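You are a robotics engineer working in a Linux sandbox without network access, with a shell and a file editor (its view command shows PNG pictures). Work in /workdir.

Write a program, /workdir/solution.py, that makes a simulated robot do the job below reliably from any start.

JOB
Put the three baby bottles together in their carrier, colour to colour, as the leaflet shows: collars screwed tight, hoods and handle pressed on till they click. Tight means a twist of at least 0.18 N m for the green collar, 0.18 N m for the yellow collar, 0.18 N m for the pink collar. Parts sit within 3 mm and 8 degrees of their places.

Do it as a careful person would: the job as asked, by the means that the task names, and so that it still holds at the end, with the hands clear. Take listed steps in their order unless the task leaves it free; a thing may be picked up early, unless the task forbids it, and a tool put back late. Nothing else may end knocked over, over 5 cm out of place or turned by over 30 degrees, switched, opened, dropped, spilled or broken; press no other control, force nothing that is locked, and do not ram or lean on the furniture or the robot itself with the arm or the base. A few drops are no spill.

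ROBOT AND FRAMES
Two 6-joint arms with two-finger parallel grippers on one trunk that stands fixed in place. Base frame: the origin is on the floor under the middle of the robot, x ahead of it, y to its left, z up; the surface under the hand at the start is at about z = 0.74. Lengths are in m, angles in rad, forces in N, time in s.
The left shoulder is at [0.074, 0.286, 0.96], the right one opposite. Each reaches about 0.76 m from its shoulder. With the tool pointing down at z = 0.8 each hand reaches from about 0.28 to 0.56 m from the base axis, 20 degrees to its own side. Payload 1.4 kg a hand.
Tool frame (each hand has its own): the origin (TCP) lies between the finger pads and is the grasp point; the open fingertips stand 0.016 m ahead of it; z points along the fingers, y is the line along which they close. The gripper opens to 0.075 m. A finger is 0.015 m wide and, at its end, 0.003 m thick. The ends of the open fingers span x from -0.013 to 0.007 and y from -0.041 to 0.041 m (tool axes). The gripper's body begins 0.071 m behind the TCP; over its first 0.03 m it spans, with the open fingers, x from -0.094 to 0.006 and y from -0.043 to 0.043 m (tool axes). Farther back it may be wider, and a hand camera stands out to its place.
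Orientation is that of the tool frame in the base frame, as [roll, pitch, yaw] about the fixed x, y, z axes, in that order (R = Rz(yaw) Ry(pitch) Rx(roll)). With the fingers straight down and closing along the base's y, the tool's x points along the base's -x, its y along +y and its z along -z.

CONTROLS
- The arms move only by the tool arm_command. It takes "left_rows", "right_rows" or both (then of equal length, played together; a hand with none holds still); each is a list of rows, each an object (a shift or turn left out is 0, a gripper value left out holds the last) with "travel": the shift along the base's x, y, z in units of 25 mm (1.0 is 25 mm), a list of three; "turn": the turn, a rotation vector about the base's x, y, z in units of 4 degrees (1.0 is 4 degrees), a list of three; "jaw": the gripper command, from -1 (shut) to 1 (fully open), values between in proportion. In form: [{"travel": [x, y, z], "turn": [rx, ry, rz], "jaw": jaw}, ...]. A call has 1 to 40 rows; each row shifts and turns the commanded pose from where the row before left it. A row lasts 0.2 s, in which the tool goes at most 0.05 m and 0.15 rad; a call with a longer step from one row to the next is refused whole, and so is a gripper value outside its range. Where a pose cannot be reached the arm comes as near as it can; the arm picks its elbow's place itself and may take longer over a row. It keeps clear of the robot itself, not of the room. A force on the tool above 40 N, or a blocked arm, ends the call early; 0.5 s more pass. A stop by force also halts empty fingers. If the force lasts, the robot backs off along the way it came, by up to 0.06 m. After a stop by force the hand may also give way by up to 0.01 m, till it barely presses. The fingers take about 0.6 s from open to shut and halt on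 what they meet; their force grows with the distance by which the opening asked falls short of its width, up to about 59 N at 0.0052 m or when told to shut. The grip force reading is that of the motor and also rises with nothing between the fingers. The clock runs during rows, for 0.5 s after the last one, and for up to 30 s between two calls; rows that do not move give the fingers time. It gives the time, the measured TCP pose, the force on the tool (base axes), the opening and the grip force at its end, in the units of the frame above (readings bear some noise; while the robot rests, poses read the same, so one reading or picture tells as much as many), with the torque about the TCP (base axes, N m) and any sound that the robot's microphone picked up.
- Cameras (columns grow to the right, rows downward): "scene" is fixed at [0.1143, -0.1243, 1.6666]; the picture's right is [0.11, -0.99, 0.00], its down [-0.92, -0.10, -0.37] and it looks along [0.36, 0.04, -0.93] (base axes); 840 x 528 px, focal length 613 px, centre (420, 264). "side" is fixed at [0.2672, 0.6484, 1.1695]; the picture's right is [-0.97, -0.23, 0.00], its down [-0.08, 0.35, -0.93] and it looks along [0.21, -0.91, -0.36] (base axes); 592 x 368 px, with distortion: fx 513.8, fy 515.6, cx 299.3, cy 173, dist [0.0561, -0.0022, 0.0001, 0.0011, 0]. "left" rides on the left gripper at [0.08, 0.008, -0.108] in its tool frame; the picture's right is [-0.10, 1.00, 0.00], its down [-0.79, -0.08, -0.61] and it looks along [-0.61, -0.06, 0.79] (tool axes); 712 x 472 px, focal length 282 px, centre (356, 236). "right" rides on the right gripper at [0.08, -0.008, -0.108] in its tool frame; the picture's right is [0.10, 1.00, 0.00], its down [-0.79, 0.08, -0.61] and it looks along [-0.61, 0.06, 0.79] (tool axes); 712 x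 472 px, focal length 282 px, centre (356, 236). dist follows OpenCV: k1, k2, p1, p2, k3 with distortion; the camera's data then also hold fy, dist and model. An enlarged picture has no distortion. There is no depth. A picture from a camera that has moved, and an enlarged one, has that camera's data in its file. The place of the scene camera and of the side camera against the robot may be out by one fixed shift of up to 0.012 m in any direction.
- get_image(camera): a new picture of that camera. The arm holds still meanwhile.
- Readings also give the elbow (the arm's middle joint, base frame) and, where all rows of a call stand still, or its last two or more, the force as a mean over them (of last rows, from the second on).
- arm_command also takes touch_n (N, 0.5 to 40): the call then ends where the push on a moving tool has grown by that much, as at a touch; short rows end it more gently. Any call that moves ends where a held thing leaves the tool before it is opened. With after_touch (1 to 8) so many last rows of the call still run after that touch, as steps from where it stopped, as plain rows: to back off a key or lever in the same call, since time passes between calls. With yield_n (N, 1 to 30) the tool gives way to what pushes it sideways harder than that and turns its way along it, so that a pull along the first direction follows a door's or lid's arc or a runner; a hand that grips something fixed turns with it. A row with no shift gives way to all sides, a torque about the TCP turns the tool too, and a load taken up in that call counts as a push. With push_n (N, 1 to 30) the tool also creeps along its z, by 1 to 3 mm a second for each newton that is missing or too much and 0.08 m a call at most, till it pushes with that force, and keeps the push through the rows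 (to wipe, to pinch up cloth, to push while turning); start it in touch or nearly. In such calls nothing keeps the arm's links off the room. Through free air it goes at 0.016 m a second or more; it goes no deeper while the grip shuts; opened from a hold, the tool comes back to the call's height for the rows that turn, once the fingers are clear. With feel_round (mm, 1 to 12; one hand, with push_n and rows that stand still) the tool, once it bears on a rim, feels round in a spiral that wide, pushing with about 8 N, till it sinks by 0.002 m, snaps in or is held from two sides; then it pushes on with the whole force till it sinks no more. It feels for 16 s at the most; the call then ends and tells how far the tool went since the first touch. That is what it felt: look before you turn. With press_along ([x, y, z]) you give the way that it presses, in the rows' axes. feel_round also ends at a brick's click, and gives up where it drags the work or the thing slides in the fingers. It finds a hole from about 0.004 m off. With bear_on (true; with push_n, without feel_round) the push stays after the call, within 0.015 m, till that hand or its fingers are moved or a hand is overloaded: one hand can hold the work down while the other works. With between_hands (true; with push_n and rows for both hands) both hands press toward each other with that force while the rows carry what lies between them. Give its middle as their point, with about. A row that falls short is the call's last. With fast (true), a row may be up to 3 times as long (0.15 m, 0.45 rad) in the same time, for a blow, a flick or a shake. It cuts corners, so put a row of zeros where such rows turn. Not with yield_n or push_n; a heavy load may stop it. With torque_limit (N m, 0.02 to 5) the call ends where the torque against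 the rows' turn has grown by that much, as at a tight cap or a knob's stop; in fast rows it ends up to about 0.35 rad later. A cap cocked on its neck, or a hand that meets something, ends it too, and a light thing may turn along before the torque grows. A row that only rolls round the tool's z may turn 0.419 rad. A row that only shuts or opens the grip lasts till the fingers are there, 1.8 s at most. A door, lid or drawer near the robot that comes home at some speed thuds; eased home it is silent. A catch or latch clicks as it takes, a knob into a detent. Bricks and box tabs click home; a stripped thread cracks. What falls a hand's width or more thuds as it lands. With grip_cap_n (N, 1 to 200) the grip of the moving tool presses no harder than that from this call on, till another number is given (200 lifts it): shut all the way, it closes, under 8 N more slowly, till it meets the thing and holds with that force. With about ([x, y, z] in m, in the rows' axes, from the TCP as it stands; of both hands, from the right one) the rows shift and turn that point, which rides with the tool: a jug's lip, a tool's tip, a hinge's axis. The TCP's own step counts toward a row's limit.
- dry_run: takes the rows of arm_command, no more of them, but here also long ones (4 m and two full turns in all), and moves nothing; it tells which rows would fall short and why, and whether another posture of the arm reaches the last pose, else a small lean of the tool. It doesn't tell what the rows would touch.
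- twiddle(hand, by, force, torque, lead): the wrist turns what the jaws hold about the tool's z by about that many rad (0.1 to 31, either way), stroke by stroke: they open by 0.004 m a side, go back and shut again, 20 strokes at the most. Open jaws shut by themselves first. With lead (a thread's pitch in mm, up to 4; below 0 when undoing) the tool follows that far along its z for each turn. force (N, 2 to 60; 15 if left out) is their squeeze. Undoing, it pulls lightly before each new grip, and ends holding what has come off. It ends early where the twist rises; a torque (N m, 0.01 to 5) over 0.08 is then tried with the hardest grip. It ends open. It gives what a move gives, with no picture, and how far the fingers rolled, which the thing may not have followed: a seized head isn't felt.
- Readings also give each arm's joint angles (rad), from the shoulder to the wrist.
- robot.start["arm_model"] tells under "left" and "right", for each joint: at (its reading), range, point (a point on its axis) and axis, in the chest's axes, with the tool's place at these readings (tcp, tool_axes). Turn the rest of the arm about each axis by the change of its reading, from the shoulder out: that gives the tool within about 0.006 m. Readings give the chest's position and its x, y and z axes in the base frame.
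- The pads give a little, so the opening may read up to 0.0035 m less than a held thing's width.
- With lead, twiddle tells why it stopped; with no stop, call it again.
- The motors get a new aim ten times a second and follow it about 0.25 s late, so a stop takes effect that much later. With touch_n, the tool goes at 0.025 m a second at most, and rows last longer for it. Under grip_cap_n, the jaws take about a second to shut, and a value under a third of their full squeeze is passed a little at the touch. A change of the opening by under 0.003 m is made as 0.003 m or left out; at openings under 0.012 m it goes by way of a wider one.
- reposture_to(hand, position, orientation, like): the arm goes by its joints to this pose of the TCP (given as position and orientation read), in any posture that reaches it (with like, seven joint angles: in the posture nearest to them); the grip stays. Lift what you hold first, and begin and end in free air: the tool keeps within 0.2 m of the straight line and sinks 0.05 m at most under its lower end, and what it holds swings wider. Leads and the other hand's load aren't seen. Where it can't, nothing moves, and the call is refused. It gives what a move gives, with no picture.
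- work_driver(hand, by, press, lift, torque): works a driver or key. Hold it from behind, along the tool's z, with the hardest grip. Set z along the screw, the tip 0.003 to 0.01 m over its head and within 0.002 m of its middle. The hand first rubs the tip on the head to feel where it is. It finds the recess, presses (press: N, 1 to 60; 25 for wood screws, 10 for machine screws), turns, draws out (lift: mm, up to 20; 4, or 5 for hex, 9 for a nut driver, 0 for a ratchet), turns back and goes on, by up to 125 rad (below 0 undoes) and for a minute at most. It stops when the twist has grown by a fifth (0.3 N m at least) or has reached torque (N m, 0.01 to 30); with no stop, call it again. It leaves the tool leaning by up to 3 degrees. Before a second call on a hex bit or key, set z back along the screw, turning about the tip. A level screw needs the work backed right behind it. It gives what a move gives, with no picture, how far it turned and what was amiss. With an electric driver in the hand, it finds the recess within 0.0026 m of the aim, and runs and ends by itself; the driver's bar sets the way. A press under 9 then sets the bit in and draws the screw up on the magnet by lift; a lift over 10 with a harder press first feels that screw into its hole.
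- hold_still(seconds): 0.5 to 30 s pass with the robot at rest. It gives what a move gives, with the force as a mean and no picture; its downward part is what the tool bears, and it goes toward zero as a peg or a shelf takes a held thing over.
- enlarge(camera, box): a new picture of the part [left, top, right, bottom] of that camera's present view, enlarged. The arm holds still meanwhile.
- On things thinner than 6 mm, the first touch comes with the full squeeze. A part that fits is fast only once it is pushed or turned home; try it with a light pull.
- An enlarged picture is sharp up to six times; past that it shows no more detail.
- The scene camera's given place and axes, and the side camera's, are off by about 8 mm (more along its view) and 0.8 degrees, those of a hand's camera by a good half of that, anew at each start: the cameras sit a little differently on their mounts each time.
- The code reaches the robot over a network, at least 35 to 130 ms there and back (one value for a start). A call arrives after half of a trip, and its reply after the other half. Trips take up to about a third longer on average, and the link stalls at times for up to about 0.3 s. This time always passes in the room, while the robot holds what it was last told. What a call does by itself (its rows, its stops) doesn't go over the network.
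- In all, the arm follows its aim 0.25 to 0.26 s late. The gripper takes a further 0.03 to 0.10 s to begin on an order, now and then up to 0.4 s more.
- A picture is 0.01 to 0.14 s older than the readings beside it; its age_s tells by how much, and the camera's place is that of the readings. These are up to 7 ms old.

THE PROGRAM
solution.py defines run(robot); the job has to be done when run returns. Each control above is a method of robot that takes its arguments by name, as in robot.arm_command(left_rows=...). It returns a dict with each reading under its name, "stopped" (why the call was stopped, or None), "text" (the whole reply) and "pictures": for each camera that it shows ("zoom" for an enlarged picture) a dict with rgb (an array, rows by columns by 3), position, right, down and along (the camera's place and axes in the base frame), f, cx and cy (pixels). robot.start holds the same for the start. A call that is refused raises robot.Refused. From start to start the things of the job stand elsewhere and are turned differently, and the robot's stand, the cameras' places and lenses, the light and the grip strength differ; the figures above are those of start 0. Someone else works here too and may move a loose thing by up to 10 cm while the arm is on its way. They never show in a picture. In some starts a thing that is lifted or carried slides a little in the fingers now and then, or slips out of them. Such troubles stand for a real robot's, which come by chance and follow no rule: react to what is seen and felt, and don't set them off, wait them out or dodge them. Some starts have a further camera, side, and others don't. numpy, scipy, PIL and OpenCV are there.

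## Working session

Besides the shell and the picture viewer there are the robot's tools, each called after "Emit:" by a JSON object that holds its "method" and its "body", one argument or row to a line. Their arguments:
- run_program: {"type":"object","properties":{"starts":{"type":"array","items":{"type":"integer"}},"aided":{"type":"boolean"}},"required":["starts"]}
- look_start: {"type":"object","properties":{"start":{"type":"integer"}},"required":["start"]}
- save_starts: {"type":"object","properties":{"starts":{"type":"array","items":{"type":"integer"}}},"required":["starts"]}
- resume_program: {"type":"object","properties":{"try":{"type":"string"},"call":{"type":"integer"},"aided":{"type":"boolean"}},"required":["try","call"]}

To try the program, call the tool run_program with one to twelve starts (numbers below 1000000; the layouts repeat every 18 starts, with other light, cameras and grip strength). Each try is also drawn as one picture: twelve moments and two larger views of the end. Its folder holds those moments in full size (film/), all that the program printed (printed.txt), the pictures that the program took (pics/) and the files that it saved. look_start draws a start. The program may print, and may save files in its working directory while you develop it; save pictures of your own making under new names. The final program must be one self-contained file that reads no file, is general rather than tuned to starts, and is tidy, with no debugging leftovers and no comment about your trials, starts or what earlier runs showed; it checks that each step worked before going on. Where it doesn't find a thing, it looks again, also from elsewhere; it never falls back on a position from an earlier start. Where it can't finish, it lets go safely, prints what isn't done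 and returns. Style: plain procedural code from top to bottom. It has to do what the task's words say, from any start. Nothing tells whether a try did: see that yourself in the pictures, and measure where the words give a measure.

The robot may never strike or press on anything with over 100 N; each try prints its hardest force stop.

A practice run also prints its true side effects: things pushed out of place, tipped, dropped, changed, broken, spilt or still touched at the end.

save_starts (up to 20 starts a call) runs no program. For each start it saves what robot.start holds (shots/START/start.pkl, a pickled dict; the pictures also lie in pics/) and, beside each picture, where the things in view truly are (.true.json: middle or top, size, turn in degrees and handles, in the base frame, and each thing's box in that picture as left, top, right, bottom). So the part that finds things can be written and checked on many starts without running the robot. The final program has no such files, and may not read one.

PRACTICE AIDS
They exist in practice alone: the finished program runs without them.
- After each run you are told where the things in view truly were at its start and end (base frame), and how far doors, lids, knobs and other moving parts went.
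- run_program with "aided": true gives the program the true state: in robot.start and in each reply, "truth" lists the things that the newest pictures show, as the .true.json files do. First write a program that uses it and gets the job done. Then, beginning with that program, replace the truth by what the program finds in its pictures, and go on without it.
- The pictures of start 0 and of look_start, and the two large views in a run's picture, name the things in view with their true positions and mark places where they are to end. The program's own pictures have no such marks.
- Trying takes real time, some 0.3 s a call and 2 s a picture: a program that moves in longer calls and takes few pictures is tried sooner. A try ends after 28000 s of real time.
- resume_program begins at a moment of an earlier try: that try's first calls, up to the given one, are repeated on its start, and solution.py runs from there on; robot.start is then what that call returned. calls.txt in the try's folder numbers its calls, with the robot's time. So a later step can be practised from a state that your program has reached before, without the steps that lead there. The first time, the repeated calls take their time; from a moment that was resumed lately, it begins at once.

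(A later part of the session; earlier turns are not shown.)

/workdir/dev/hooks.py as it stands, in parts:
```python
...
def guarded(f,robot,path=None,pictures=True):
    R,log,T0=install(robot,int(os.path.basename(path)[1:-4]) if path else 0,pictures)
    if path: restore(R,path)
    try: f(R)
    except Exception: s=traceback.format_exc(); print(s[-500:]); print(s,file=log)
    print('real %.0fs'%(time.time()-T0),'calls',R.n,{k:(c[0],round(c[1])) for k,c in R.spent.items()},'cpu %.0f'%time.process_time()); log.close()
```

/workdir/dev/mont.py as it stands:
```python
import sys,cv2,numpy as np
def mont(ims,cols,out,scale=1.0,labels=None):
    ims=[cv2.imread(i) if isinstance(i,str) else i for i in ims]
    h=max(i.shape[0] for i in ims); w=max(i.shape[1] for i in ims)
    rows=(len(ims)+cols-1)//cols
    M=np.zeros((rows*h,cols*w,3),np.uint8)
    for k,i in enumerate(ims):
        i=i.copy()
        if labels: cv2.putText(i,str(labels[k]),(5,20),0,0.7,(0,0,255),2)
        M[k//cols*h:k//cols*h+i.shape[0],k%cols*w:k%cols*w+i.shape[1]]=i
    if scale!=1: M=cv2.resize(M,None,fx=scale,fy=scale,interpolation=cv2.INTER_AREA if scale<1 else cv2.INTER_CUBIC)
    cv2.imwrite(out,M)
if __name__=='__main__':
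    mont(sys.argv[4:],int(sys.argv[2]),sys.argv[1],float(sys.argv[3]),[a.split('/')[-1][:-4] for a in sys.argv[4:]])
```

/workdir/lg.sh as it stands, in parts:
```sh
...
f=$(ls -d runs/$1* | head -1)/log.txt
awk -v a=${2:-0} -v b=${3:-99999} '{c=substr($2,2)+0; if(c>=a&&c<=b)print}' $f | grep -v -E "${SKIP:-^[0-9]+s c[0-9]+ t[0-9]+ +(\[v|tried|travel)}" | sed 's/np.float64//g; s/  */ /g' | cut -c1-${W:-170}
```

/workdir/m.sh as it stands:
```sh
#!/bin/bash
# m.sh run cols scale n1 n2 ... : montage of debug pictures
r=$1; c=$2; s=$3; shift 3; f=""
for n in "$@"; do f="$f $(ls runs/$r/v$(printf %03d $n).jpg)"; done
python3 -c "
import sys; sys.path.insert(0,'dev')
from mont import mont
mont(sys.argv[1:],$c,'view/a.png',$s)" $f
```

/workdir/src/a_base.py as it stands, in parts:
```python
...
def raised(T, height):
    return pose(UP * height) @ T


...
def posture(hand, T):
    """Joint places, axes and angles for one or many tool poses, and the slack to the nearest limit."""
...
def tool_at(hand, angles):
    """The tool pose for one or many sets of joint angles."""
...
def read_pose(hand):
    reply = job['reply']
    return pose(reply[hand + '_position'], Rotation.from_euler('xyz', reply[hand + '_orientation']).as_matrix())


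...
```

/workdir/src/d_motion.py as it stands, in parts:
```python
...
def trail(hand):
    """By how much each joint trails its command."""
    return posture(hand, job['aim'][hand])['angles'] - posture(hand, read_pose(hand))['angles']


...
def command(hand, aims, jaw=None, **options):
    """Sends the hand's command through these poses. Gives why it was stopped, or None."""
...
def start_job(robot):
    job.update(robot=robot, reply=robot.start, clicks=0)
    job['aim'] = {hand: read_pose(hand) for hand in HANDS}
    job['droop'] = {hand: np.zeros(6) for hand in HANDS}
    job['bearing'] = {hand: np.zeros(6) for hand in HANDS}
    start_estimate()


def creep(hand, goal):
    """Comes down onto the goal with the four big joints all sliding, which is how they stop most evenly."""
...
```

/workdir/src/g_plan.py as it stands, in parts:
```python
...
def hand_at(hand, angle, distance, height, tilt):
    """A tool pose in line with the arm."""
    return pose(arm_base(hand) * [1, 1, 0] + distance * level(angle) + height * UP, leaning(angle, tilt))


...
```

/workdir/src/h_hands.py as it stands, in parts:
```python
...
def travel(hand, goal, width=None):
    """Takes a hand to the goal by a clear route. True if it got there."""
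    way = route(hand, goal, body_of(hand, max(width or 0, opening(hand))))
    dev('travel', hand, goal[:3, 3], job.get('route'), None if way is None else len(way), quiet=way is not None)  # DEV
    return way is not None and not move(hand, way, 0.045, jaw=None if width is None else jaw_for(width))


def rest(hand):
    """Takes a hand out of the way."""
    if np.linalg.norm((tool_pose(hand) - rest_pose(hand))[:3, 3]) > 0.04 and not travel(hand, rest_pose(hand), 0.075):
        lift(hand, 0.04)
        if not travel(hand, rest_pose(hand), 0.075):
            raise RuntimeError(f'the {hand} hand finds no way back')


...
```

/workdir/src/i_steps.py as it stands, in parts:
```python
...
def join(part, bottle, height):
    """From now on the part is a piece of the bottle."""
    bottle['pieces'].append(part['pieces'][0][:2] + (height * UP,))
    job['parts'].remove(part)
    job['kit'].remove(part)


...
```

View /workdir/view/a.png

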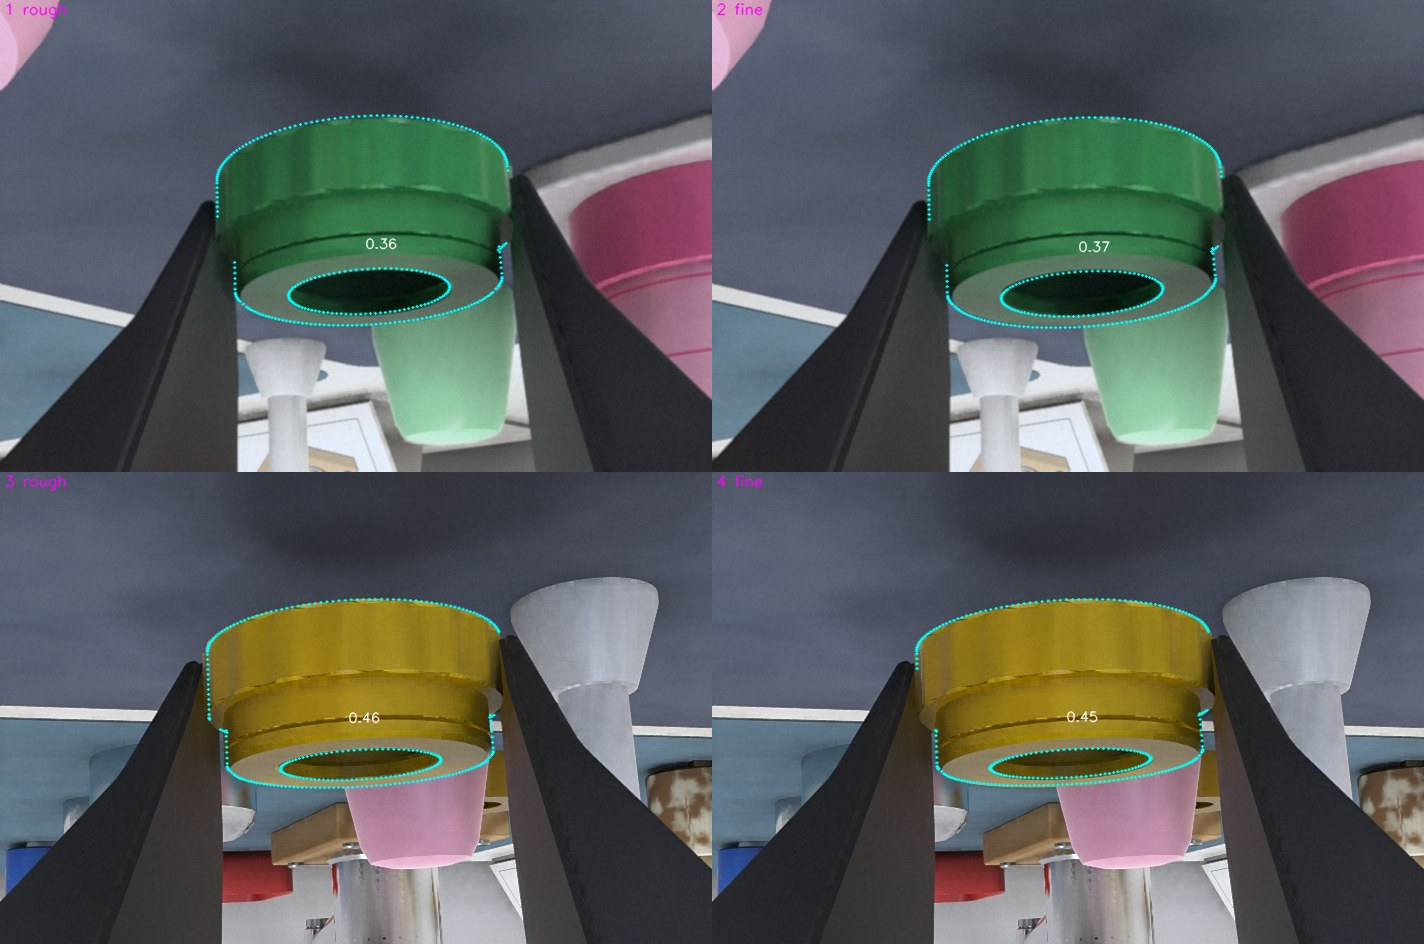

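```bash
cd /workdir; sed -n 238,249p runs/037_start23/log.txt | cut -c1-220; echo; sed -n 572,720p runs/037_start25/log.txt | grep -v -E "creep|pre " | sed 's/np.float64//g; s/  */ /g'| cut -c1-150
```

```text
323s c185 t255   pre [-0.334  0.134  1.136]
324s c186 t255  [v81 left bo0.86/274 bo1.00/8 ve0.44/178 bo0.44/218 ca0.12/17]
324s c186 t255   refit blue vent 0.44
324s c186 t255   refit green bottle 0.50
325s c187 t255  [v82 right bo0.91/125 ve0.73/134 bo0.61/219]
325s c187 t255   off [-0.214  0.528  1.074] 0.5 True 0.73 0.61
327s c189 t257  [v83 left bo0.82/292 bo1.00/6 ve0.94/138 bo0.38/164 ca0.62/64]
327s c189 t257   refit green bottle 0.48
328s c190 t257  [v84 right bo0.80/146 ve0.93/85 bo0.48/164]
328s c190 t257   refit green bottle 0.50
328s c190 t257 dropped blue vent False 0.7 0.3 0.3 0.93 TRUE [0.464, 0.195] z0.848 y-101.0 t0
Traceback (most recent call last):

1182s c508 t762 strokes cost=-3.78 hand=right tilt=0.52 turn=0.87 span=1.57
1183s c508 t762 travel left [0.246 0.467 1.02 ] (4, (0.6813702871995078)) 17
1185s c509 t767 travel right [ 0.463 -0.056 0.915] (3, (0.3409811404130889)) 8
1187s c511 t769 [v214 right ]
1190s c513 t771 [v215 right bo0.91/135 bo0.72/151 bo0.76/156 co0.78/231]
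1191s c514 t772 at yellow collar right tilt 30 turn 50 miss [0.301 0.24 0.972] 0.78
1216s c520 t786 [v216 right bo0.46/140 bo0.84/152 bo0.70/167 ca1.00/6 co0.84/228]
1216s c520 t786 stroke [ -0.1 0.3 107.6] 0.84 TRUE [0.462, -0.054] z0.854 y109.0 t0
1241s c527 t800 [v217 right bo0.60/143 bo0.73/168 bo0.80/164 ca0.21/28 co0.82/217]
1241s c527 t800 stroke [ -0.4 0.3 106.9] 0.82 TRUE [0.462, -0.054] z0.853 y21.0 t0
1261s c533 t811 [v218 right co0.96/50 bo0.84/359 bo0.55/250 bo0.59/263 ca0.91/101 co0.85/249]
1261s c533 t811 stroke [ -1.1 0.3 106. ] 0.85 TRUE [0.462, -0.054] z0.853 y-69.0 t0
1263s c534 t813 <twisted c534>
1263s c534 t813 travel right [ 0.246 -0.467 1.02 ] (2, (0.6232983377609451)) 14
1265s c535 t817 travel left [ 0.461 -0.046 0.939] (2, (0.6685307265287472)) 17
1269s c537 t821 [v219 left ]
1271s c539 t824 [v220 left ho0.94/53 co0.89/36 bo0.89/194 ho0.86/7 bo0.70/167 bo0.78/506 ca0.84/140]
1272s c540 t825 at yellow bottle left tilt 30 turn -10 miss [ 0.4 -0.2 1.9] 0.78
1280s c543 t828 [v221 left ho0.97/39 co0.90/30 ha0.95/209 ho0.96/50 bo0.97/106 bo0.68/333 bo0.85/430 ca0.87/245]
1280s c543 t828 held [ 56.2 -0. 108.9] [0.344 0.013] 0.0437 0.85
1281s c543 t828 travel left [0.347 0.116 1.188] (61, (1.0316054007835187)) 20
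1293s c545 t834 [v222 left ho1.00/49 co1.00/54 ha0.98/142 ho0.97/36 bo0.91/123 ho0.85/40 bo0.86/126 bo0.85/473 ca0.71/236]
1293s c545 t834 travel right [ 0.301 -0.073 1.145] (6, (0.677385180716675)) 31
1305s c547 t842 [v223 left ho1.00/47 co0.98/51 ha0.99/136 ho1.00/35 bo0.91/117 ho0.82/33 bo0.87/114 bo0.88/432 ca0.76/249]
1307s c548 t842 [v224 right bo0.94/271]
1312s c550 t844 [v225 left ho0.98/49 co1.00/54 ha1.00/142 ho0.97/36 bo0.93/123 ho0.85/40 bo0.87/126 bo0.85/473 ca0.69/237]
1318s c553 t847 [v226 right bo0.83/344]
1322s c554 t849 grip 0.0465 -0.00 0.04 [2.2, 1.1, 1.4] [0.8, -1.8, -0.2]
1370s c556 t870 rolled 1.85 0.13 0.02 None
1383s c559 t877 [v227 left ho0.98/49 co1.00/56 ha0.97/123 ho0.95/37 bo0.89/123 ho0.82/40 bo0.88/126 bo0.72/464 ca0.74/244]
1390s c563 t880 [v228 right bo0.81/347]
1393s c564 t882 grip 0.0462 0.12 0.08 [2.5, 0.4, 0.8] [-1.2, -1.6, 0.8]
1450s c566 t903 rolled 1.84 -0.09 -0.01 None
1462s c569 t910 [v229 left ho0.98/49 co1.00/56 ha0.99/132 ho0.92/37 bo0.92/123 ho0.79/38 bo0.87/126 bo0.65/471 ca0.70/235]
1468s c573 t914 [v230 right bo0.86/351]
1473s c575 t916 grip 0.0444 0.06 0.08 [1.2, -0.4, 0.4] [-1.9, -1.0, 0.4]
1504s c576 t929 REPLY stopped in row 31 (right hand): the torque grew by the amount asked; the commanded pose is now the measured one None []
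1504s c576 t929 rolled -0.32 -0.05 -0.04 stopped in row 31 (right hand): the torque grew by the amount asked; the commanded pose is now the measured o
1506s c577 t930 twist -0.01 0.10 lag 0.006
1507s c578 t930 twist -0.04 0.10 lag 0.010
1509s c579 t931 twist -0.03 0.13 lag 0.008
1510s c580 t932 twist -0.08 0.11 lag 0.018
1512s c581 t933 twist -0.00 0.17 lag 0.020
1514s c582 t933 twist -0.07 0.02 lag 0.008
1515s c583 t934 twist -0.03 0.02 lag 0.009
1518s c584 t935 twist -0.13 0.17 lag 0.009
1520s c585 t936 twist -0.03 0.22 lag 0.022
1522s c586 t937 twist -0.07 0.28 lag 0.018
1524s c587 t937 twist 0.00 0.19 lag 0.019
1526s c588 t938 twist -0.04 0.10 lag 0.009
1527s c589 t939 twist 0.00 0.11 lag 0.004
1529s c590 t940 twist -0.03 0.14 lag 0.006
1530s c591 t940 twist -0.00 0.22 lag 0.020
1532s c592 t941 twist 0.05 0.44 lag 0.033
1534s c593 t942 REPLY stopped in row 3 (right hand): the torque grew by the amount asked; the commanded pose is now the measured one None []
1534s c593 t942 rolled 0.06 -0.06 0.04 stopped in row 3 (right hand): the torque grew by the amount asked; the commanded pose is now the measured one
1535s c594 t943 twist -0.03 0.20 lag 0.019
1537s c595 t944 twist -0.02 0.22 lag 0.035
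1538s c596 t945 twist 0.07 0.42 lag 0.048
1540s c597 t945 twist 0.21 0.46 lag 0.048
1541s c598 t946 twist 0.19 0.46 lag 0.058
1542s c599 t947 twist 0.22 0.50 lag 0.069
1544s c600 t948 twist 0.31 0.61 lag 0.069
1551s c603 t952 travel right [ 0.246 -0.467 1.02 ] (9, (0.6070201788808115)) 21
1558s c604 t957 tight True TRUE [0.334, 0.052] z1.135 y-30.0 t79
1559s c605 t957 [v231 left ho0.96/46 co0.98/52 ha0.99/137 ho0.97/36 bo0.86/123 ho0.82/38 bo0.86/118 bo0.90/464 ca0.72/261]
1560s c605 t957 travel left [ 0.46 -0.047 0.904] (61, (0.8342807765605952)) 23
1569s c606 t964 travel right [ 0.283 -0.181 0.919] (2, (0.4463097721653683)) 12
1575s c608 t967 [v232 left ho0.96/56 ha1.00/86 ho0.92/50 bo0.98/132 bo0.65/368 bo0.89/462 ca0.77/291]
1577s c609 t967 [v233 right ha0.96/96 bo0.89/382 bo0.73/157 bo0.79/280 ca0.85/647]
1584s c611 t972 [v234 left ho1.00/24 co0.33/9 bo1.00/60 bo0.51/196 bo0.92/346 ca0.81/456]
1586s c612 t972 [v235 right ha1.00/8 bo0.89/300 bo0.77/134 bo0.78/268 ca0.86/832]
1586s c612 t972 off [-2.9 -7.2 8.9] 2.0 True 0.78 0.86
1593s c614 t977 [v236 left ho1.00/15 co0.88/8 bo1.00/53 bo0.46/201 bo0.94/346 ca0.82/425]
1595s c615 t977 [v237 right bo0.89/263 bo0.82/125 bo0.80/274 ca0.88/827]
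1595s c615 t977 off [-6.3 -6.8 3.5] 2.3 True 0.80 0.88
1602s c617 t981 [v238 left ho1.00/9 co0.86/7 bo0.98/51 bo0.45/207 bo0.97/346 ca0.82/414]
1604s c618 t981 [v239 right bo0.90/232 bo0.80/120 bo0.77/273 ca0.87/825]
1604s c618 t981 off [-7.6 -6.1 2.1] 2.3 True 0.77 0.87
1612s c620 t985 [v240 left ho1.00/17 co0.86/7 bo1.00/54 bo0.48/207 bo0.92/346 ca0.83/419]
1614s c621 t985 [v241 right bo0.92/261 bo0.80/127 bo0.79/273 ca0.87/851]
1614s c621 t985 off [-6.6 -5.6 4.8] 2.1 True 0.79 0.87
1621s c623 t990 [v242 left ho1.00/13 co0.60/5 bo0.98/53 bo0.50/209 bo0.89/346 ca0.82/428]
1623s c624 t990 [v243 right bo0.89/254 bo0.80/125 bo0.78/273 ca0.89/853]
1623s c624 t990 off [-5.1 -4.9 3.6] 2.1 True 0.78 0.89
1630s c626 t994 [v244 left bo1.00/50 bo0.47/214 bo0.88/346 ca0.81/421]
1632s c627 t994 [v245 right bo0.88/231 bo0.88/121 bo0.84/273 ca0.87/875]
1632s c627 t994 off [-5.6 -4.1 1.9] 2.0 True 0.84 0.87
1639s c629 t998 [v246 left bo1.00/48 bo0.48/220 bo0.91/346 ca0.82/404]
1641s c630 t998 [v247 right bo0.88/207 bo0.82/118 bo0.83/275 ca0.89/807]
1641s c630 t998 off [-7.2 -3.2 0.3] 2.2 True 0.83 0.89
1648s c632 t1002 [v248 left ho1.00/15 co0.60/5 bo1.00/53 bo0.48/211 bo0.88/346 ca0.81/422]
1650s c633 t1002 [v249 right bo0.89/248 bo0.83/126 bo0.82/273 ca0.88/854]
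1650s c633 t1002 off [-5.3 -4.6 3.6] 2.0 True 0.82 0.88
1657s c635 t1006 [v250 left bo0.98/50 bo0.47/217 bo0.88/346 ca0.81/418]
1658s c636 t1006 [v251 right bo0.87/239 bo0.77/124 bo0.83/274 ca0.89/860]
1658s c636 t1006 off [-5.8 -3.5 2.6] 1.9 True 0.83 0.89
1665s c638 t1010 [v252 left bo1.00/48 bo0.49/214 bo0.90/346 ca0.83/414]
1666s c639 t1010 [v253 right bo0.92/213 bo0.77/119 bo0.84/274 ca0.87/820]
1666s c639 t1010 off [-5.8 -3.8 0.5] 2.0 True 0.84 0.87
1673s c641 t1015 [v254 left bo1.00/47 bo0.48/222 bo0.91/346 ca0.82/401]
1674s c642 t1015 [v255 right bo0.90/207 bo0.84/120 bo0.81/277 ca0.88/771]
1674s c642 t1015 off [-7.2 -2.7 0.3] 2.1 True 0.81 0.88
1681s c644 t1019 [v256 left ho1.00/17 co0.86/7 bo1.00/55 bo0.49/206 bo0.91/346 ca0.81/435]
1682s c645 t1019 [v257 right bo0.89/276 bo0.75/127 bo0.79/272 ca0.89/843]
1682s c645 t1019 off [-4.6 -5.5 5. ] 2.0 True 0.79 0.89
1689s c647 t1023 [v258 left bo1.00/47 bo0.46/215 bo0.92/346 ca0.84/407]
1690s c648 t1023 [v259 right bo0.90/206 bo0.77/117 bo0.83/275 ca0.87/812]
1690s c648 t1023 off [-6.7 -3.7 -0.1] 2.0 True 0.83 0.87
1697s c650 t1028 [v260 left ho1.00/13 co0.83/6 bo0.98/53 bo0.49/210 bo0.89/346 ca0.83/423]
1698s c651 t1028 [v261 right bo0.92/258 bo0.80/125 bo0.78/274 ca0.88/850]
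1698s c651 t1028 off [-5.4 -4.9 3.7] 1.9 True 0.78 0.88
Traceback (most recent call last):
 File "/workdir/dev/hooks.py", line 41, in guarded
 try: f(R)
 ~^^^
 File "/workdir/src/i_steps.py", line 322, in run
 do_step(kind)
 ~~~~~~~^^^^^^
 File "/workdir/src/i_steps.py", line 314, in do_step
 fit(part, seat, carry)
```

```bash
cd /workdir; sed -n 636,720p runs/037_start25/log.txt | grep -E "creep" | sed 's/np.float64//g; s/  */ /g'| cut -c1-170 | head -8; echo; cat runs/03[67]*/log.txt | grep creep | sed 's/np.float64//g; s/  */ /g' | cut -d' ' -f4- | awk 'NR%6==0' | cut -c1-170 | head -40
```

```text
1583s c610 t972 creep left [-0.71, 0.79, 1.09, 0.78, -0.11, 0.1] miss [-1.9, -8.4, 4.0, -8.5, 2.9, -81.2] trail [-7.2, -8.1, 27.5, -25.1, -26.1, 117.0]
1592s c613 t977 creep left [-0.71, 0.79, 1.09, 0.78, -0.11, 0.1] miss [-1.3, 5.6, -7.7, 2.0, -4.5, -79.5] trail [-5.5, -13.8, 37.6, -32.4, -21.7, 115.6]
1601s c616 t981 creep left [-0.71, 0.79, 1.09, 0.78, -0.11, 0.1] miss [-0.4, -2.2, 11.6, -8.7, -3.0, -82.4] trail [-4.5, -7.5, 24.7, -22.6, -18.5, 118.2]
1611s c619 t985 creep left [-0.71, 0.79, 1.09, 0.78, -0.11, 0.1] miss [-1.2, -5.2, 7.5, -4.7, -1.5, -80.0] trail [-2.1, -2.3, 25.1, -23.8, -17.6, 116.0]
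1619s c622 t990 creep left [-0.71, 0.79, 1.09, 0.78, -0.11, 0.1] miss [2.2, 3.8, -5.1, 2.3, -3.0, -78.0] trail [-4.0, -6.1, 34.6, -28.9, -14.2, 114.0]
1629s c625 t994 creep left [-0.7, 0.79, 1.09, 0.78, -0.11, 0.1] miss [-0.0, 2.5, 4.5, -4.3, -0.6, -78.4] trail [-4.1, -6.1, 29.4, -24.0, -14.1, 114.8]
1638s c628 t998 creep left [-0.71, 0.79, 1.09, 0.78, -0.11, 0.1] miss [0.1, 0.4, 12.7, -7.9, -1.1, -80.7] trail [-4.6, -5.3, 20.3, -19.5, -12.4, 116.2]
1647s c631 t1002 creep left [-0.71, 0.79, 1.09, 0.78, -0.11, 0.1] miss [1.2, -4.0, 10.4, -8.0, 0.2, -78.6] trail [-5.8, -1.1, 17.5, -16.3, -12.2, 114.7]

creep right [0.55, 0.6, 1.46, 0.65, 0.12, -0.13] miss [0.8, 2.3, 5.1, -4.1, -1.3, 3.8] trail [0.2, 12.7, 6.5, -10.6, -1.4, -3.3]
creep left [-0.5, 0.48, 1.69, 0.41, -0.28, 0.36] miss [0.8, -0.1, -4.0, -1.5, -1.1, 7.8] trail [-1.2, 18.8, 3.5, -5.5, -4.3, -0.0]
creep right [0.55, 0.64, 1.36, 0.77, 0.1, -0.13] miss [2.5, 1.9, -0.2, -3.1, -3.4, -0.0] trail [-0.6, 11.2, 11.5, -12.1, -1.2, -0.9]
creep left [-0.38, 0.32, 1.88, 0.36, -0.17, 0.19] miss [3.2, 2.3, 5.6, -8.2, -2.6, 0.1] trail [-5.3, 8.2, -1.4, 7.6, -6.7, 0.5]
creep left [-0.36, 0.39, 1.76, 0.49, -0.25, 0.37] miss [-2.4, 2.3, 1.2, -2.1, 1.1, 0.5] trail [-3.7, 13.1, -6.6, 5.8, -1.6, -1.1]
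creep left [-0.36, 0.39, 1.75, 0.5, -0.25, 0.37] miss [-0.4, 4.6, -1.1, -2.5, 0.5, -2.3] trail [0.7, 11.0, -5.1, 6.9, -5.7, 0.5]
creep left [-0.54, 0.53, 1.56, 0.58, -0.14, 0.19] miss [-0.7, -4.8, 12.3, -3.2, 3.5, -3.3] trail [-10.8, 9.2, -9.4, 26.9, -5.2, 31.0]
creep left [-0.66, 0.68, 1.34, 0.55, -0.17, 0.18] miss [2.7, 6.3, 27.3, -63.7, -4.4, -15.1] trail [-17.2, 37.3, -67.3, 116.2, -16.5, 51.0]
creep left [-0.16, 0.27, 2.2, -0.02, -0.33, 0.34] miss [-4.0, 0.4, 1.7, -4.8, 3.4, -2.5] trail [-0.5, 9.1, 7.5, -12.2, 1.8, 0.4]
creep right [0.65, 0.77, 1.24, 0.62, 0.12, -0.19] miss [2.4, 1.1, -2.8, -1.4, 5.5, -4.2] trail [0.2, 14.6, 3.0, -7.4, -5.0, -0.7]
creep left [-0.2, 0.16, 2.19, 0.03, -0.2, 0.16] miss [-0.8, -3.3, 6.3, -7.3, 5.1, -3.2] trail [-1.1, 12.2, 3.1, -3.6, 1.6, 0.9]
creep left [-0.77, 0.94, 1.05, 0.53, -0.25, 0.25] miss [-0.7, 7.1, -5.2, -0.3, -2.2, 0.3] trail [-1.5, 8.8, -0.2, -2.8, 1.8, -1.6]
creep left [-0.56, 0.38, 1.95, 0.01, -0.18, 0.08] miss [1.9, -2.3, 2.4, -6.0, 4.0, 2.1] trail [-3.7, 14.4, 3.0, -3.3, -0.7, 1.4]
creep left [-0.7, 0.64, 1.46, 0.39, -0.15, 0.09] miss [-3.2, 3.1, 9.7, -6.0, 1.5, 3.3] trail [-12.3, 0.2, 1.5, 16.1, 2.2, -1.6]
creep left [-0.69, 0.58, 1.59, 0.24, -0.16, 0.08] miss [-1.3, 5.7, -3.7, 3.7, 4.3, -0.1] trail [-7.2, -3.5, 4.4, 1.1, 10.8, 2.3]
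creep left [-0.59, 0.62, 1.39, 0.69, -0.09, 0.1] miss [-0.4, -2.1, 1.7, -13.0, 8.9, -3.8] trail [-7.7, 1.9, -6.4, 6.6, 13.1, -1.1]
creep right [0.59, 0.33, 1.96, 0.09, -0.15, 0.21] miss [1.1, 2.7, 5.5, -3.9, -3.4, 1.9] trail [-5.0, 12.0, 2.7, -5.1, -7.5, -3.8]
creep right [0.44, 0.42, 1.72, 0.54, -0.19, 0.39] miss [-3.4, -1.4, 2.8, -3.1, -1.2, -2.9] trail [-2.3, 14.3, 3.4, -3.8, 2.2, -1.8]
creep right [0.47, 0.33, 1.85, 0.4, -0.25, 0.39] miss [-2.3, 6.0, 10.6, -9.9, 9.2, -0.0] trail [-10.1, 0.7, 18.3, -28.7, -8.8, -3.4]
creep left [-0.71, 0.79, 1.09, 0.78, -0.11, 0.1] miss [-1.3, 5.6, -7.7, 2.0, -4.5, -79.5] trail [-5.5, -13.8, 37.6, -32.4, -21.7, 115.6]
creep left [-0.71, 0.79, 1.09, 0.78, -0.11, 0.1] miss [1.2, -4.0, 10.4, -8.0, 0.2, -78.6] trail [-5.8, -1.1, 17.5, -16.3, -12.2, 114.7]
creep left [-0.71, 0.79, 1.09, 0.78, -0.11, 0.1] miss [-0.5, 1.1, -0.6, -0.2, -0.9, -75.0] trail [-6.5, -6.0, 22.0, -18.0, -12.4, 110.4]
```

```bash
cd /workdir; ./m.sh 037_start25 2 1 232 233 234 235; ls runs/037_start25/film; cat runs/037_start25/printed.txt | tail -8 | cut -c1-300
```

```text
00_0s.png
01_34s.png
02_77s.png
03_115s.png
04_167s.png
05_233s.png
06_331s.png
07_458s.png
08_638s.png
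09_753s.png
10_896s.png
11_1028s.png
  File "/workdir/src/i_steps.py", line 234, in fit_collar
    finish_collar(bottle)
    ~~~~~~~~~~~~~^^^^^^^^
  File "/workdir/src/i_steps.py", line 249, in finish_collar
    raise RuntimeError('put back')
RuntimeError: put back

real 1698s calls 651 {'get_image': (25, 18), 'arm_command': (376, 1305), 'enlarge': (250, 216)} cpu 155
```

View /workdir/view/a.png

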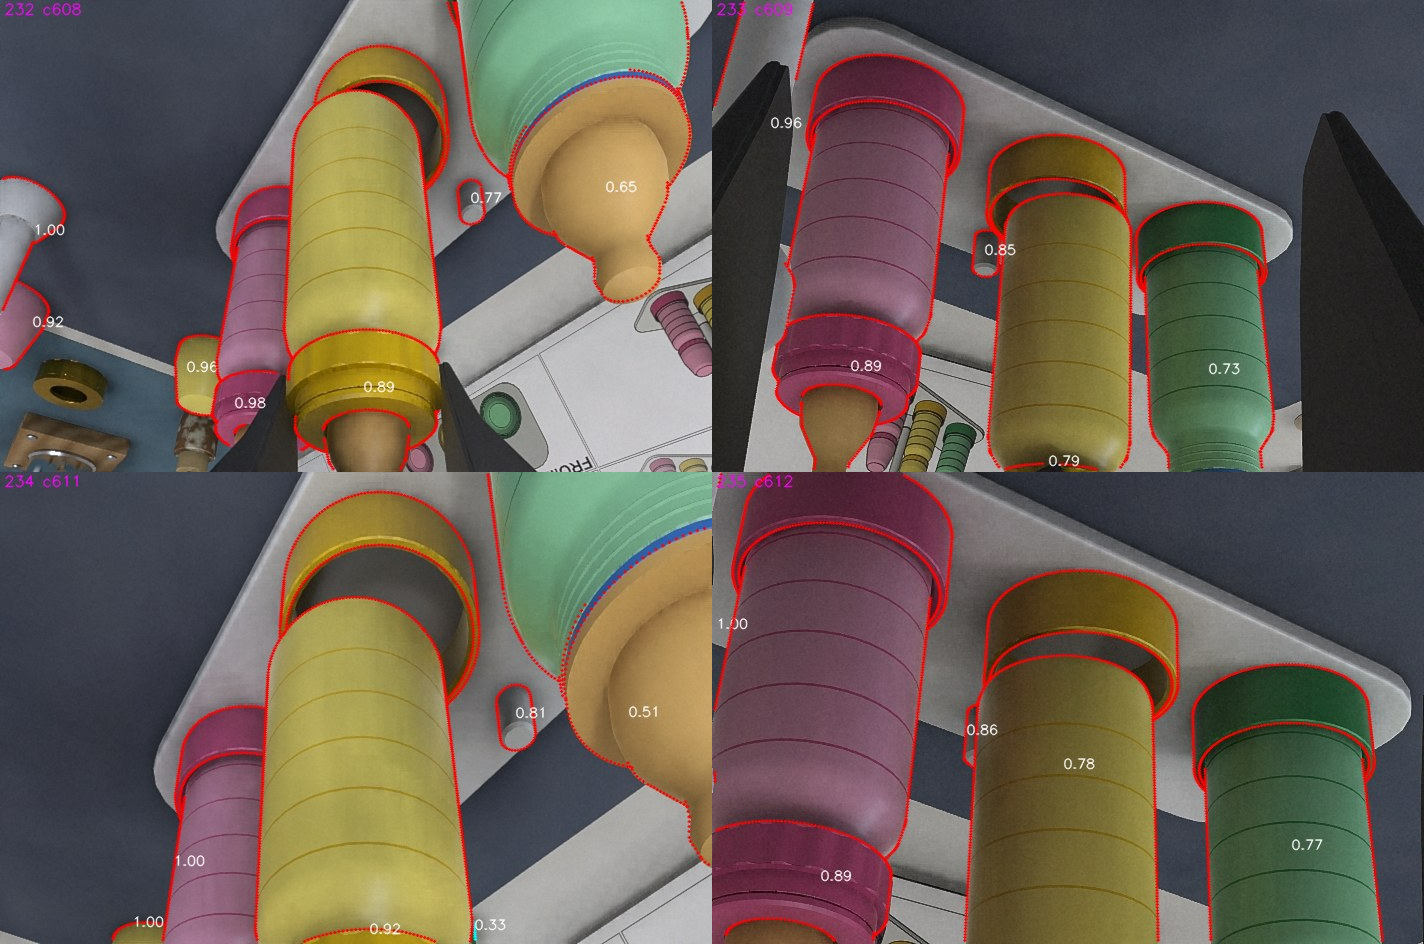

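```bash
cd /workdir; sed -n '543,547p;576,577p;593p;603,612p' runs/037_start25/calls.txt | cut -c1-260; grep -n REPLY runs/037_start14/log.txt | cut -c1-200; grep -n -E "creep" runs/037_start14/log.txt | awk -F'trail' '{print $1, $2}' | sed -n '/c55[0-9]\|c56[0-9]\|c57[0-9]\|c68[0-9]\|c69[0-9]/p' | cut -c1-170
```

```text
543 828.1 s enlarge
544 834.1 s arm_command
545 834.2 s enlarge
546 841.8 s arm_command
547 841.8 s enlarge
576 928.8 s arm_command
577 929.6 s arm_command
593 942.4 s arm_command
603 952.2 s arm_command
604 957.2 s arm_command
605 957.2 s enlarge
606 963.6 s arm_command
607 967.0 s arm_command
608 967.0 s enlarge
609 967.8 s enlarge
610 972.3 s arm_command
611 972.4 s enlarge
612 972.9 s enlarge
183:270s c155 t213 REPLY None None ["left hand out of reach, approached as far as the arm can: row 4 (row 4: the arm would meet the robot's body; short by 0.007 m and 0.0 rad)"]
188:275s c160 t217 REPLY None None ["left hand out of reach, approached as far as the arm can: row 1 (row 1: the arm would meet the robot's body; short by 0.005 m and 0.0 rad)"]
189:275s c161 t218 REPLY None None ["left hand out of reach, approached as far as the arm can: row 1 (row 1: the arm would meet the robot's body; short by 0.006 m and 0.017 rad)"]
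190:276s c162 t218 REPLY None None ["left hand out of reach, approached as far as the arm can: row 1 (row 1: the arm would meet the robot's body; short by 0.006 m and 0.017 rad)"]
566:1249s c539 t842 REPLY stopped in row 30 (right hand): the torque grew by the amount asked; the commanded pose is now the measured one None []
678:1697s c669 t1084 REPLY stopped in row 29 (right hand): the torque grew by the amount asked; the commanded pose is now the measured one None []
588:1312s c561 t874   creep left [-0.36, 0.32, 1.86, 0.42, -0.27, 0.37] miss [7.8, 18.1, -3.6, -13.3, -1.9, -5.1]   [-14.5, -10.3, -1.3, 20.3, 1.1, 35.2]
595:1322s c564 t878   creep left [-0.36, 0.33, 1.85, 0.42, -0.27, 0.37] miss [-4.9, 7.2, -0.4, -10.1, 3.3, -3.3]   [-9.7, -7.1, -0.3, 21.7, -2.0, 38.1]
601:1332s c567 t882   creep left [-0.36, 0.33, 1.85, 0.42, -0.27, 0.37] miss [-0.0, 4.5, -0.6, -3.5, 4.2, -0.2]   [-8.2, -6.7, -0.5, 20.5, -5.9, 36.3]
696:1750s c688 t1114   creep left [-0.52, 0.54, 1.51, 0.63, -0.24, 0.37] miss [3.2, 2.6, 29.7, -69.1, 4.7, -16.5]   [-24.1, 23.7, -51.7, 91.1, -8.1, 52.7]
701:1759s c691 t1118   creep left [-0.52, 0.54, 1.52, 0.62, -0.24, 0.37] miss [0.1, 7.8, 36.7, -48.0, 2.6, -13.0]   [-24.1, 17.7, -70.9, 97.9, -11.5, 49.3]
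```

```bash
cd /workdir; sed -n 710,752p runs/037_start14/log.txt | grep -v -E "creep|pre |travel" | sed 's/np.float64//g; s/  */ /g'| cut -c1-150
```

```text
1772s c698 t1124 == next pink collar [0.582 0.127] left 3.1 <collar c698>
1776s c701 t1131 [v259 left bo0.43/82]
1778s c703 t1133 [v260 left co1.00/320]
1779s c706 t1135 at pink collar left tilt 27 turn -10 miss [-7.9 3.2 0.7] 1.00
1781s c709 t1138 [v261 left co0.92/308]
1781s c709 t1138 held [12.7 0. 14.2] [-3.1 1.2] 0.0435 0.92
1788s c712 t1145 [v262 left ]
1789s c713 t1145 [v263 right bo0.83/235 co0.85/137 bo0.87/55 bo0.92/235 ca0.00/6]
1789s c713 t1145 <over c713>
1797s c715 t1151 [v264 left bo0.68/263 co0.89/232 bo0.75/64 ha0.84/57]
1799s c716 t1151 [v265 right bo0.67/227 co0.88/125 bo0.89/357 ca0.55/11]
1799s c716 t1151 off [ 5.1 -3.1 -0.7] 1.8 True 0.88 0.67
1810s c718 t1154 [v266 left bo0.83/224 co0.57/274 bo0.66/71 ha0.59/51]
1810s c718 t1154 refit pink collar 0.69
1813s c719 t1154 [v267 right bo0.65/194 co0.77/164 bo0.89/377 ca1.00/11]
1813s c719 t1154 off [ 2.6 -1.9 -1.4] 0.6 True 0.77 0.65
1824s c721 t1158 [v268 left bo0.62/220 co0.23/214 bo0.67/67 ha0.35/51]
1824s c721 t1158 refit pink collar 0.24
1827s c722 t1158 [v269 right bo0.01/140 co0.37/147 bo0.87/362 ca0.87/15]
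1827s c722 t1158 refit pink collar 0.41
1827s c722 t1158 refit pink bottle 0.96
1827s c722 t1158 off [ 1.7 -2. -5.6] 1.6 False 0.41 0.96
1829s c723 t1158 [v270 left bo0.57/145 co0.27/263 bo1.00/6 ha0.33/72]
1829s c723 t1158 refit pink collar 0.29
1831s c724 t1158 [v271 right bo0.94/109 co0.45/168 bo0.85/301]
1832s c724 t1158 refit pink collar 0.44
1834s c725 t1158 [v272 left bo0.59/149 co0.34/264 bo1.00/6 ha0.33/72]
1834s c725 t1158 refit pink collar 0.34
1836s c726 t1158 [v273 right bo0.93/108 co0.48/167 bo0.88/300]
1836s c726 t1158 refit pink collar 0.47
1838s c727 t1158 [v274 left bo0.59/148 co0.37/263 bo1.00/6 ha0.33/72]
1838s c727 t1158 refit pink collar 0.37
1840s c728 t1158 [v275 right bo0.95/113 co0.39/141 bo0.90/299]
```

```bash
cd /workdir; sed -n 710,752p runs/037_start14/log.txt | grep -E "creep|pre |travel" | sed 's/np.float64//g; s/  */ /g'| cut -c1-170;  ./m.sh 037_start14 3 0.66 260 261 262 263 264 265 266 267 269
```

```text
1772s c698 t1124 travel right [ 0.246 -0.467 1.02 ] (1, (0.4539997389493301)) 12
1774s c699 t1128 travel left [0.579 0.129 0.801] (54, (0.7158690509169858)) 11
1782s c709 t1138 travel left [ 0.465 -0.035 0.934] (61, (1.6338661237248941)) 15
1785s c710 t1142 travel right [ 0.319 -0.141 0.928] (1, (0.4116054000702012)) 11
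1796s c714 t1151 creep left [-0.66, 0.71, 1.27, 0.64, -0.15, 0.19] miss [2.8, -13.6, 51.7, -80.3, -0.0, -20.8] trail [-14.6, 43.7, -74.0, 102.5, -20.1, 56.8]
1796s c714 t1151 pre [ 4.6 -3.3 -1.8]
1809s c717 t1154 creep left [-0.66, 0.7, 1.29, 0.61, -0.16, 0.18] miss [1.9, -1.2, 23.9, -43.7, -0.5, -17.4] trail [-16.6, 43.7, -65.4, 96.8, -20.0, 53.2]
1809s c717 t1154 pre [ 2.8 -2.3 -2. ]
1823s c720 t1158 creep left [-0.66, 0.68, 1.34, 0.55, -0.17, 0.18] miss [2.7, 6.3, 27.3, -63.7, -4.4, -15.1] trail [-17.2, 37.3, -67.3, 116.2, -16.5, 51.0]
1823s c720 t1158 pre [ 4.8 -4.1 -5.1]
```

View /workdir/view/a.png

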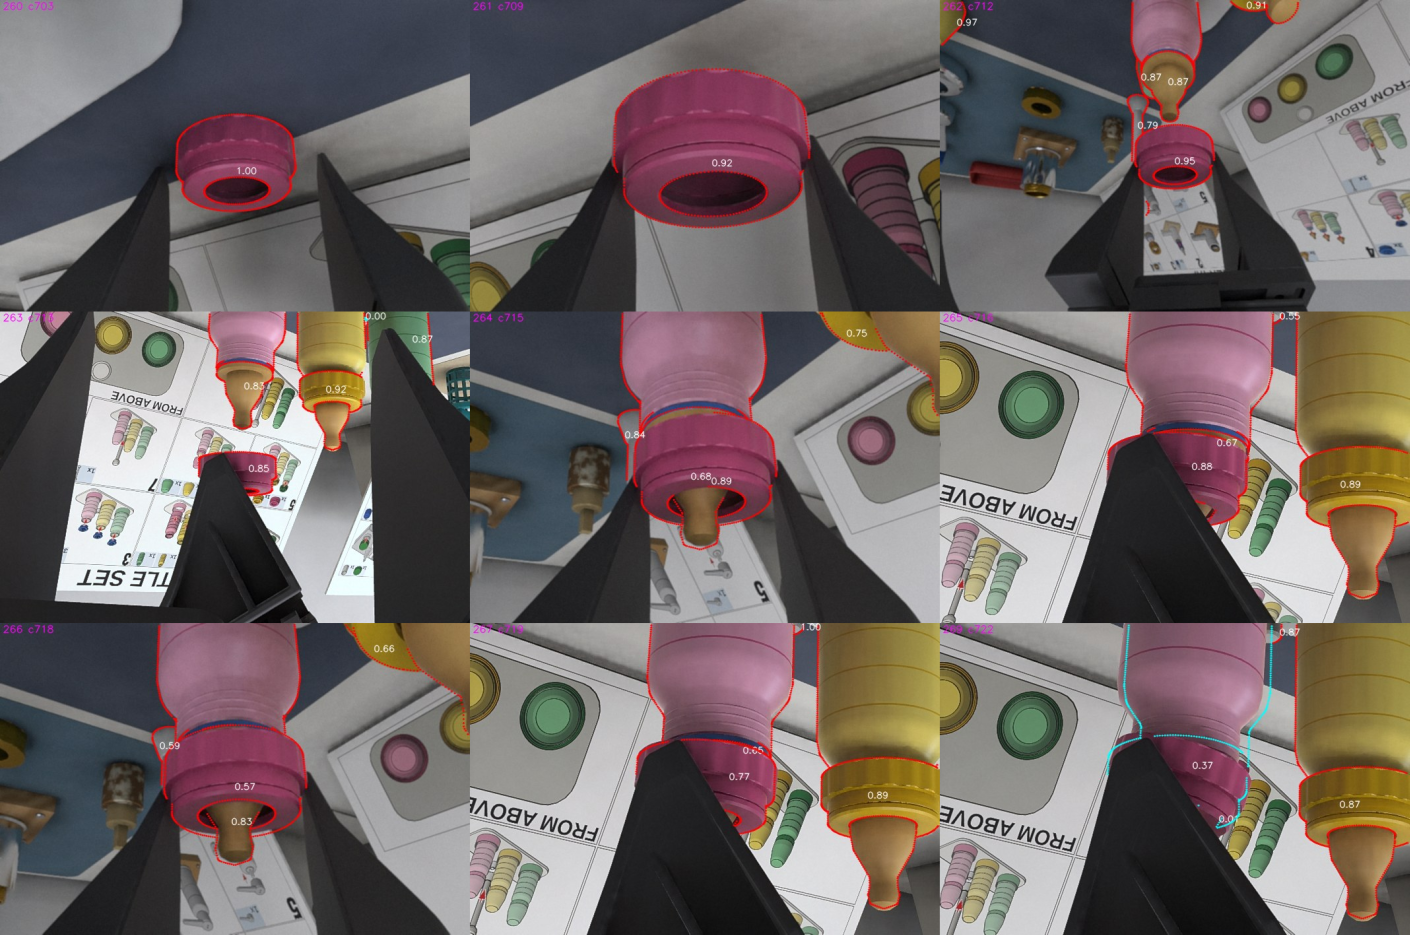

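```bash
cd /workdir; cat > dev/x_nudge.py <<'E'
from tools import *
def run(robot):
    start_job(robot); job['kit']=[]; job['patch']=np.array([[0,0,1.]])
    rest('right'); h='left'
    G=hand_at(h,-0.4,0.47,1.0,33*DEG); travel(h,G); creep(h,G)
    q=lambda: posture(h,read_pose(h))['angles']
    for j,st in ((3,.002),(4,.002),(0,.001),(2,.002),(1,.002),(5,.003)):
        q0=q(); a0=posture(h,job['aim'][h])['angles']; out=[]; oth=0; c=0
        for s in [1]*11+[-1]*16+[1]*5:
            c+=s*st; a=a0.copy(); a[j]+=c
            command(h,[tool_at(h,a)]); d=q()-q0; out.append('%.1f'%(d[j]*1e3)); d[j]=0; oth=max(oth,abs(d).max())
        print('j',j+1,'step',st,' '.join(out),'others %.1f'%(oth*1e3))
    # does a stop reset the other hand's command?
    rest(h); h='right'; t0=trail('left'); command(h,[raised(job['aim'][h],.01)]); print('trail',t0*1e3,trail('left')*1e3)
    print(job['reply']['text'][:900])
E
cat > solution.py <<'E'
import sys; sys.path.insert(0,'/workdir/dev')
import hooks, x_nudge
def run(robot): hooks.guarded(x_nudge.run,robot)
E
```

```text
(no output)
```

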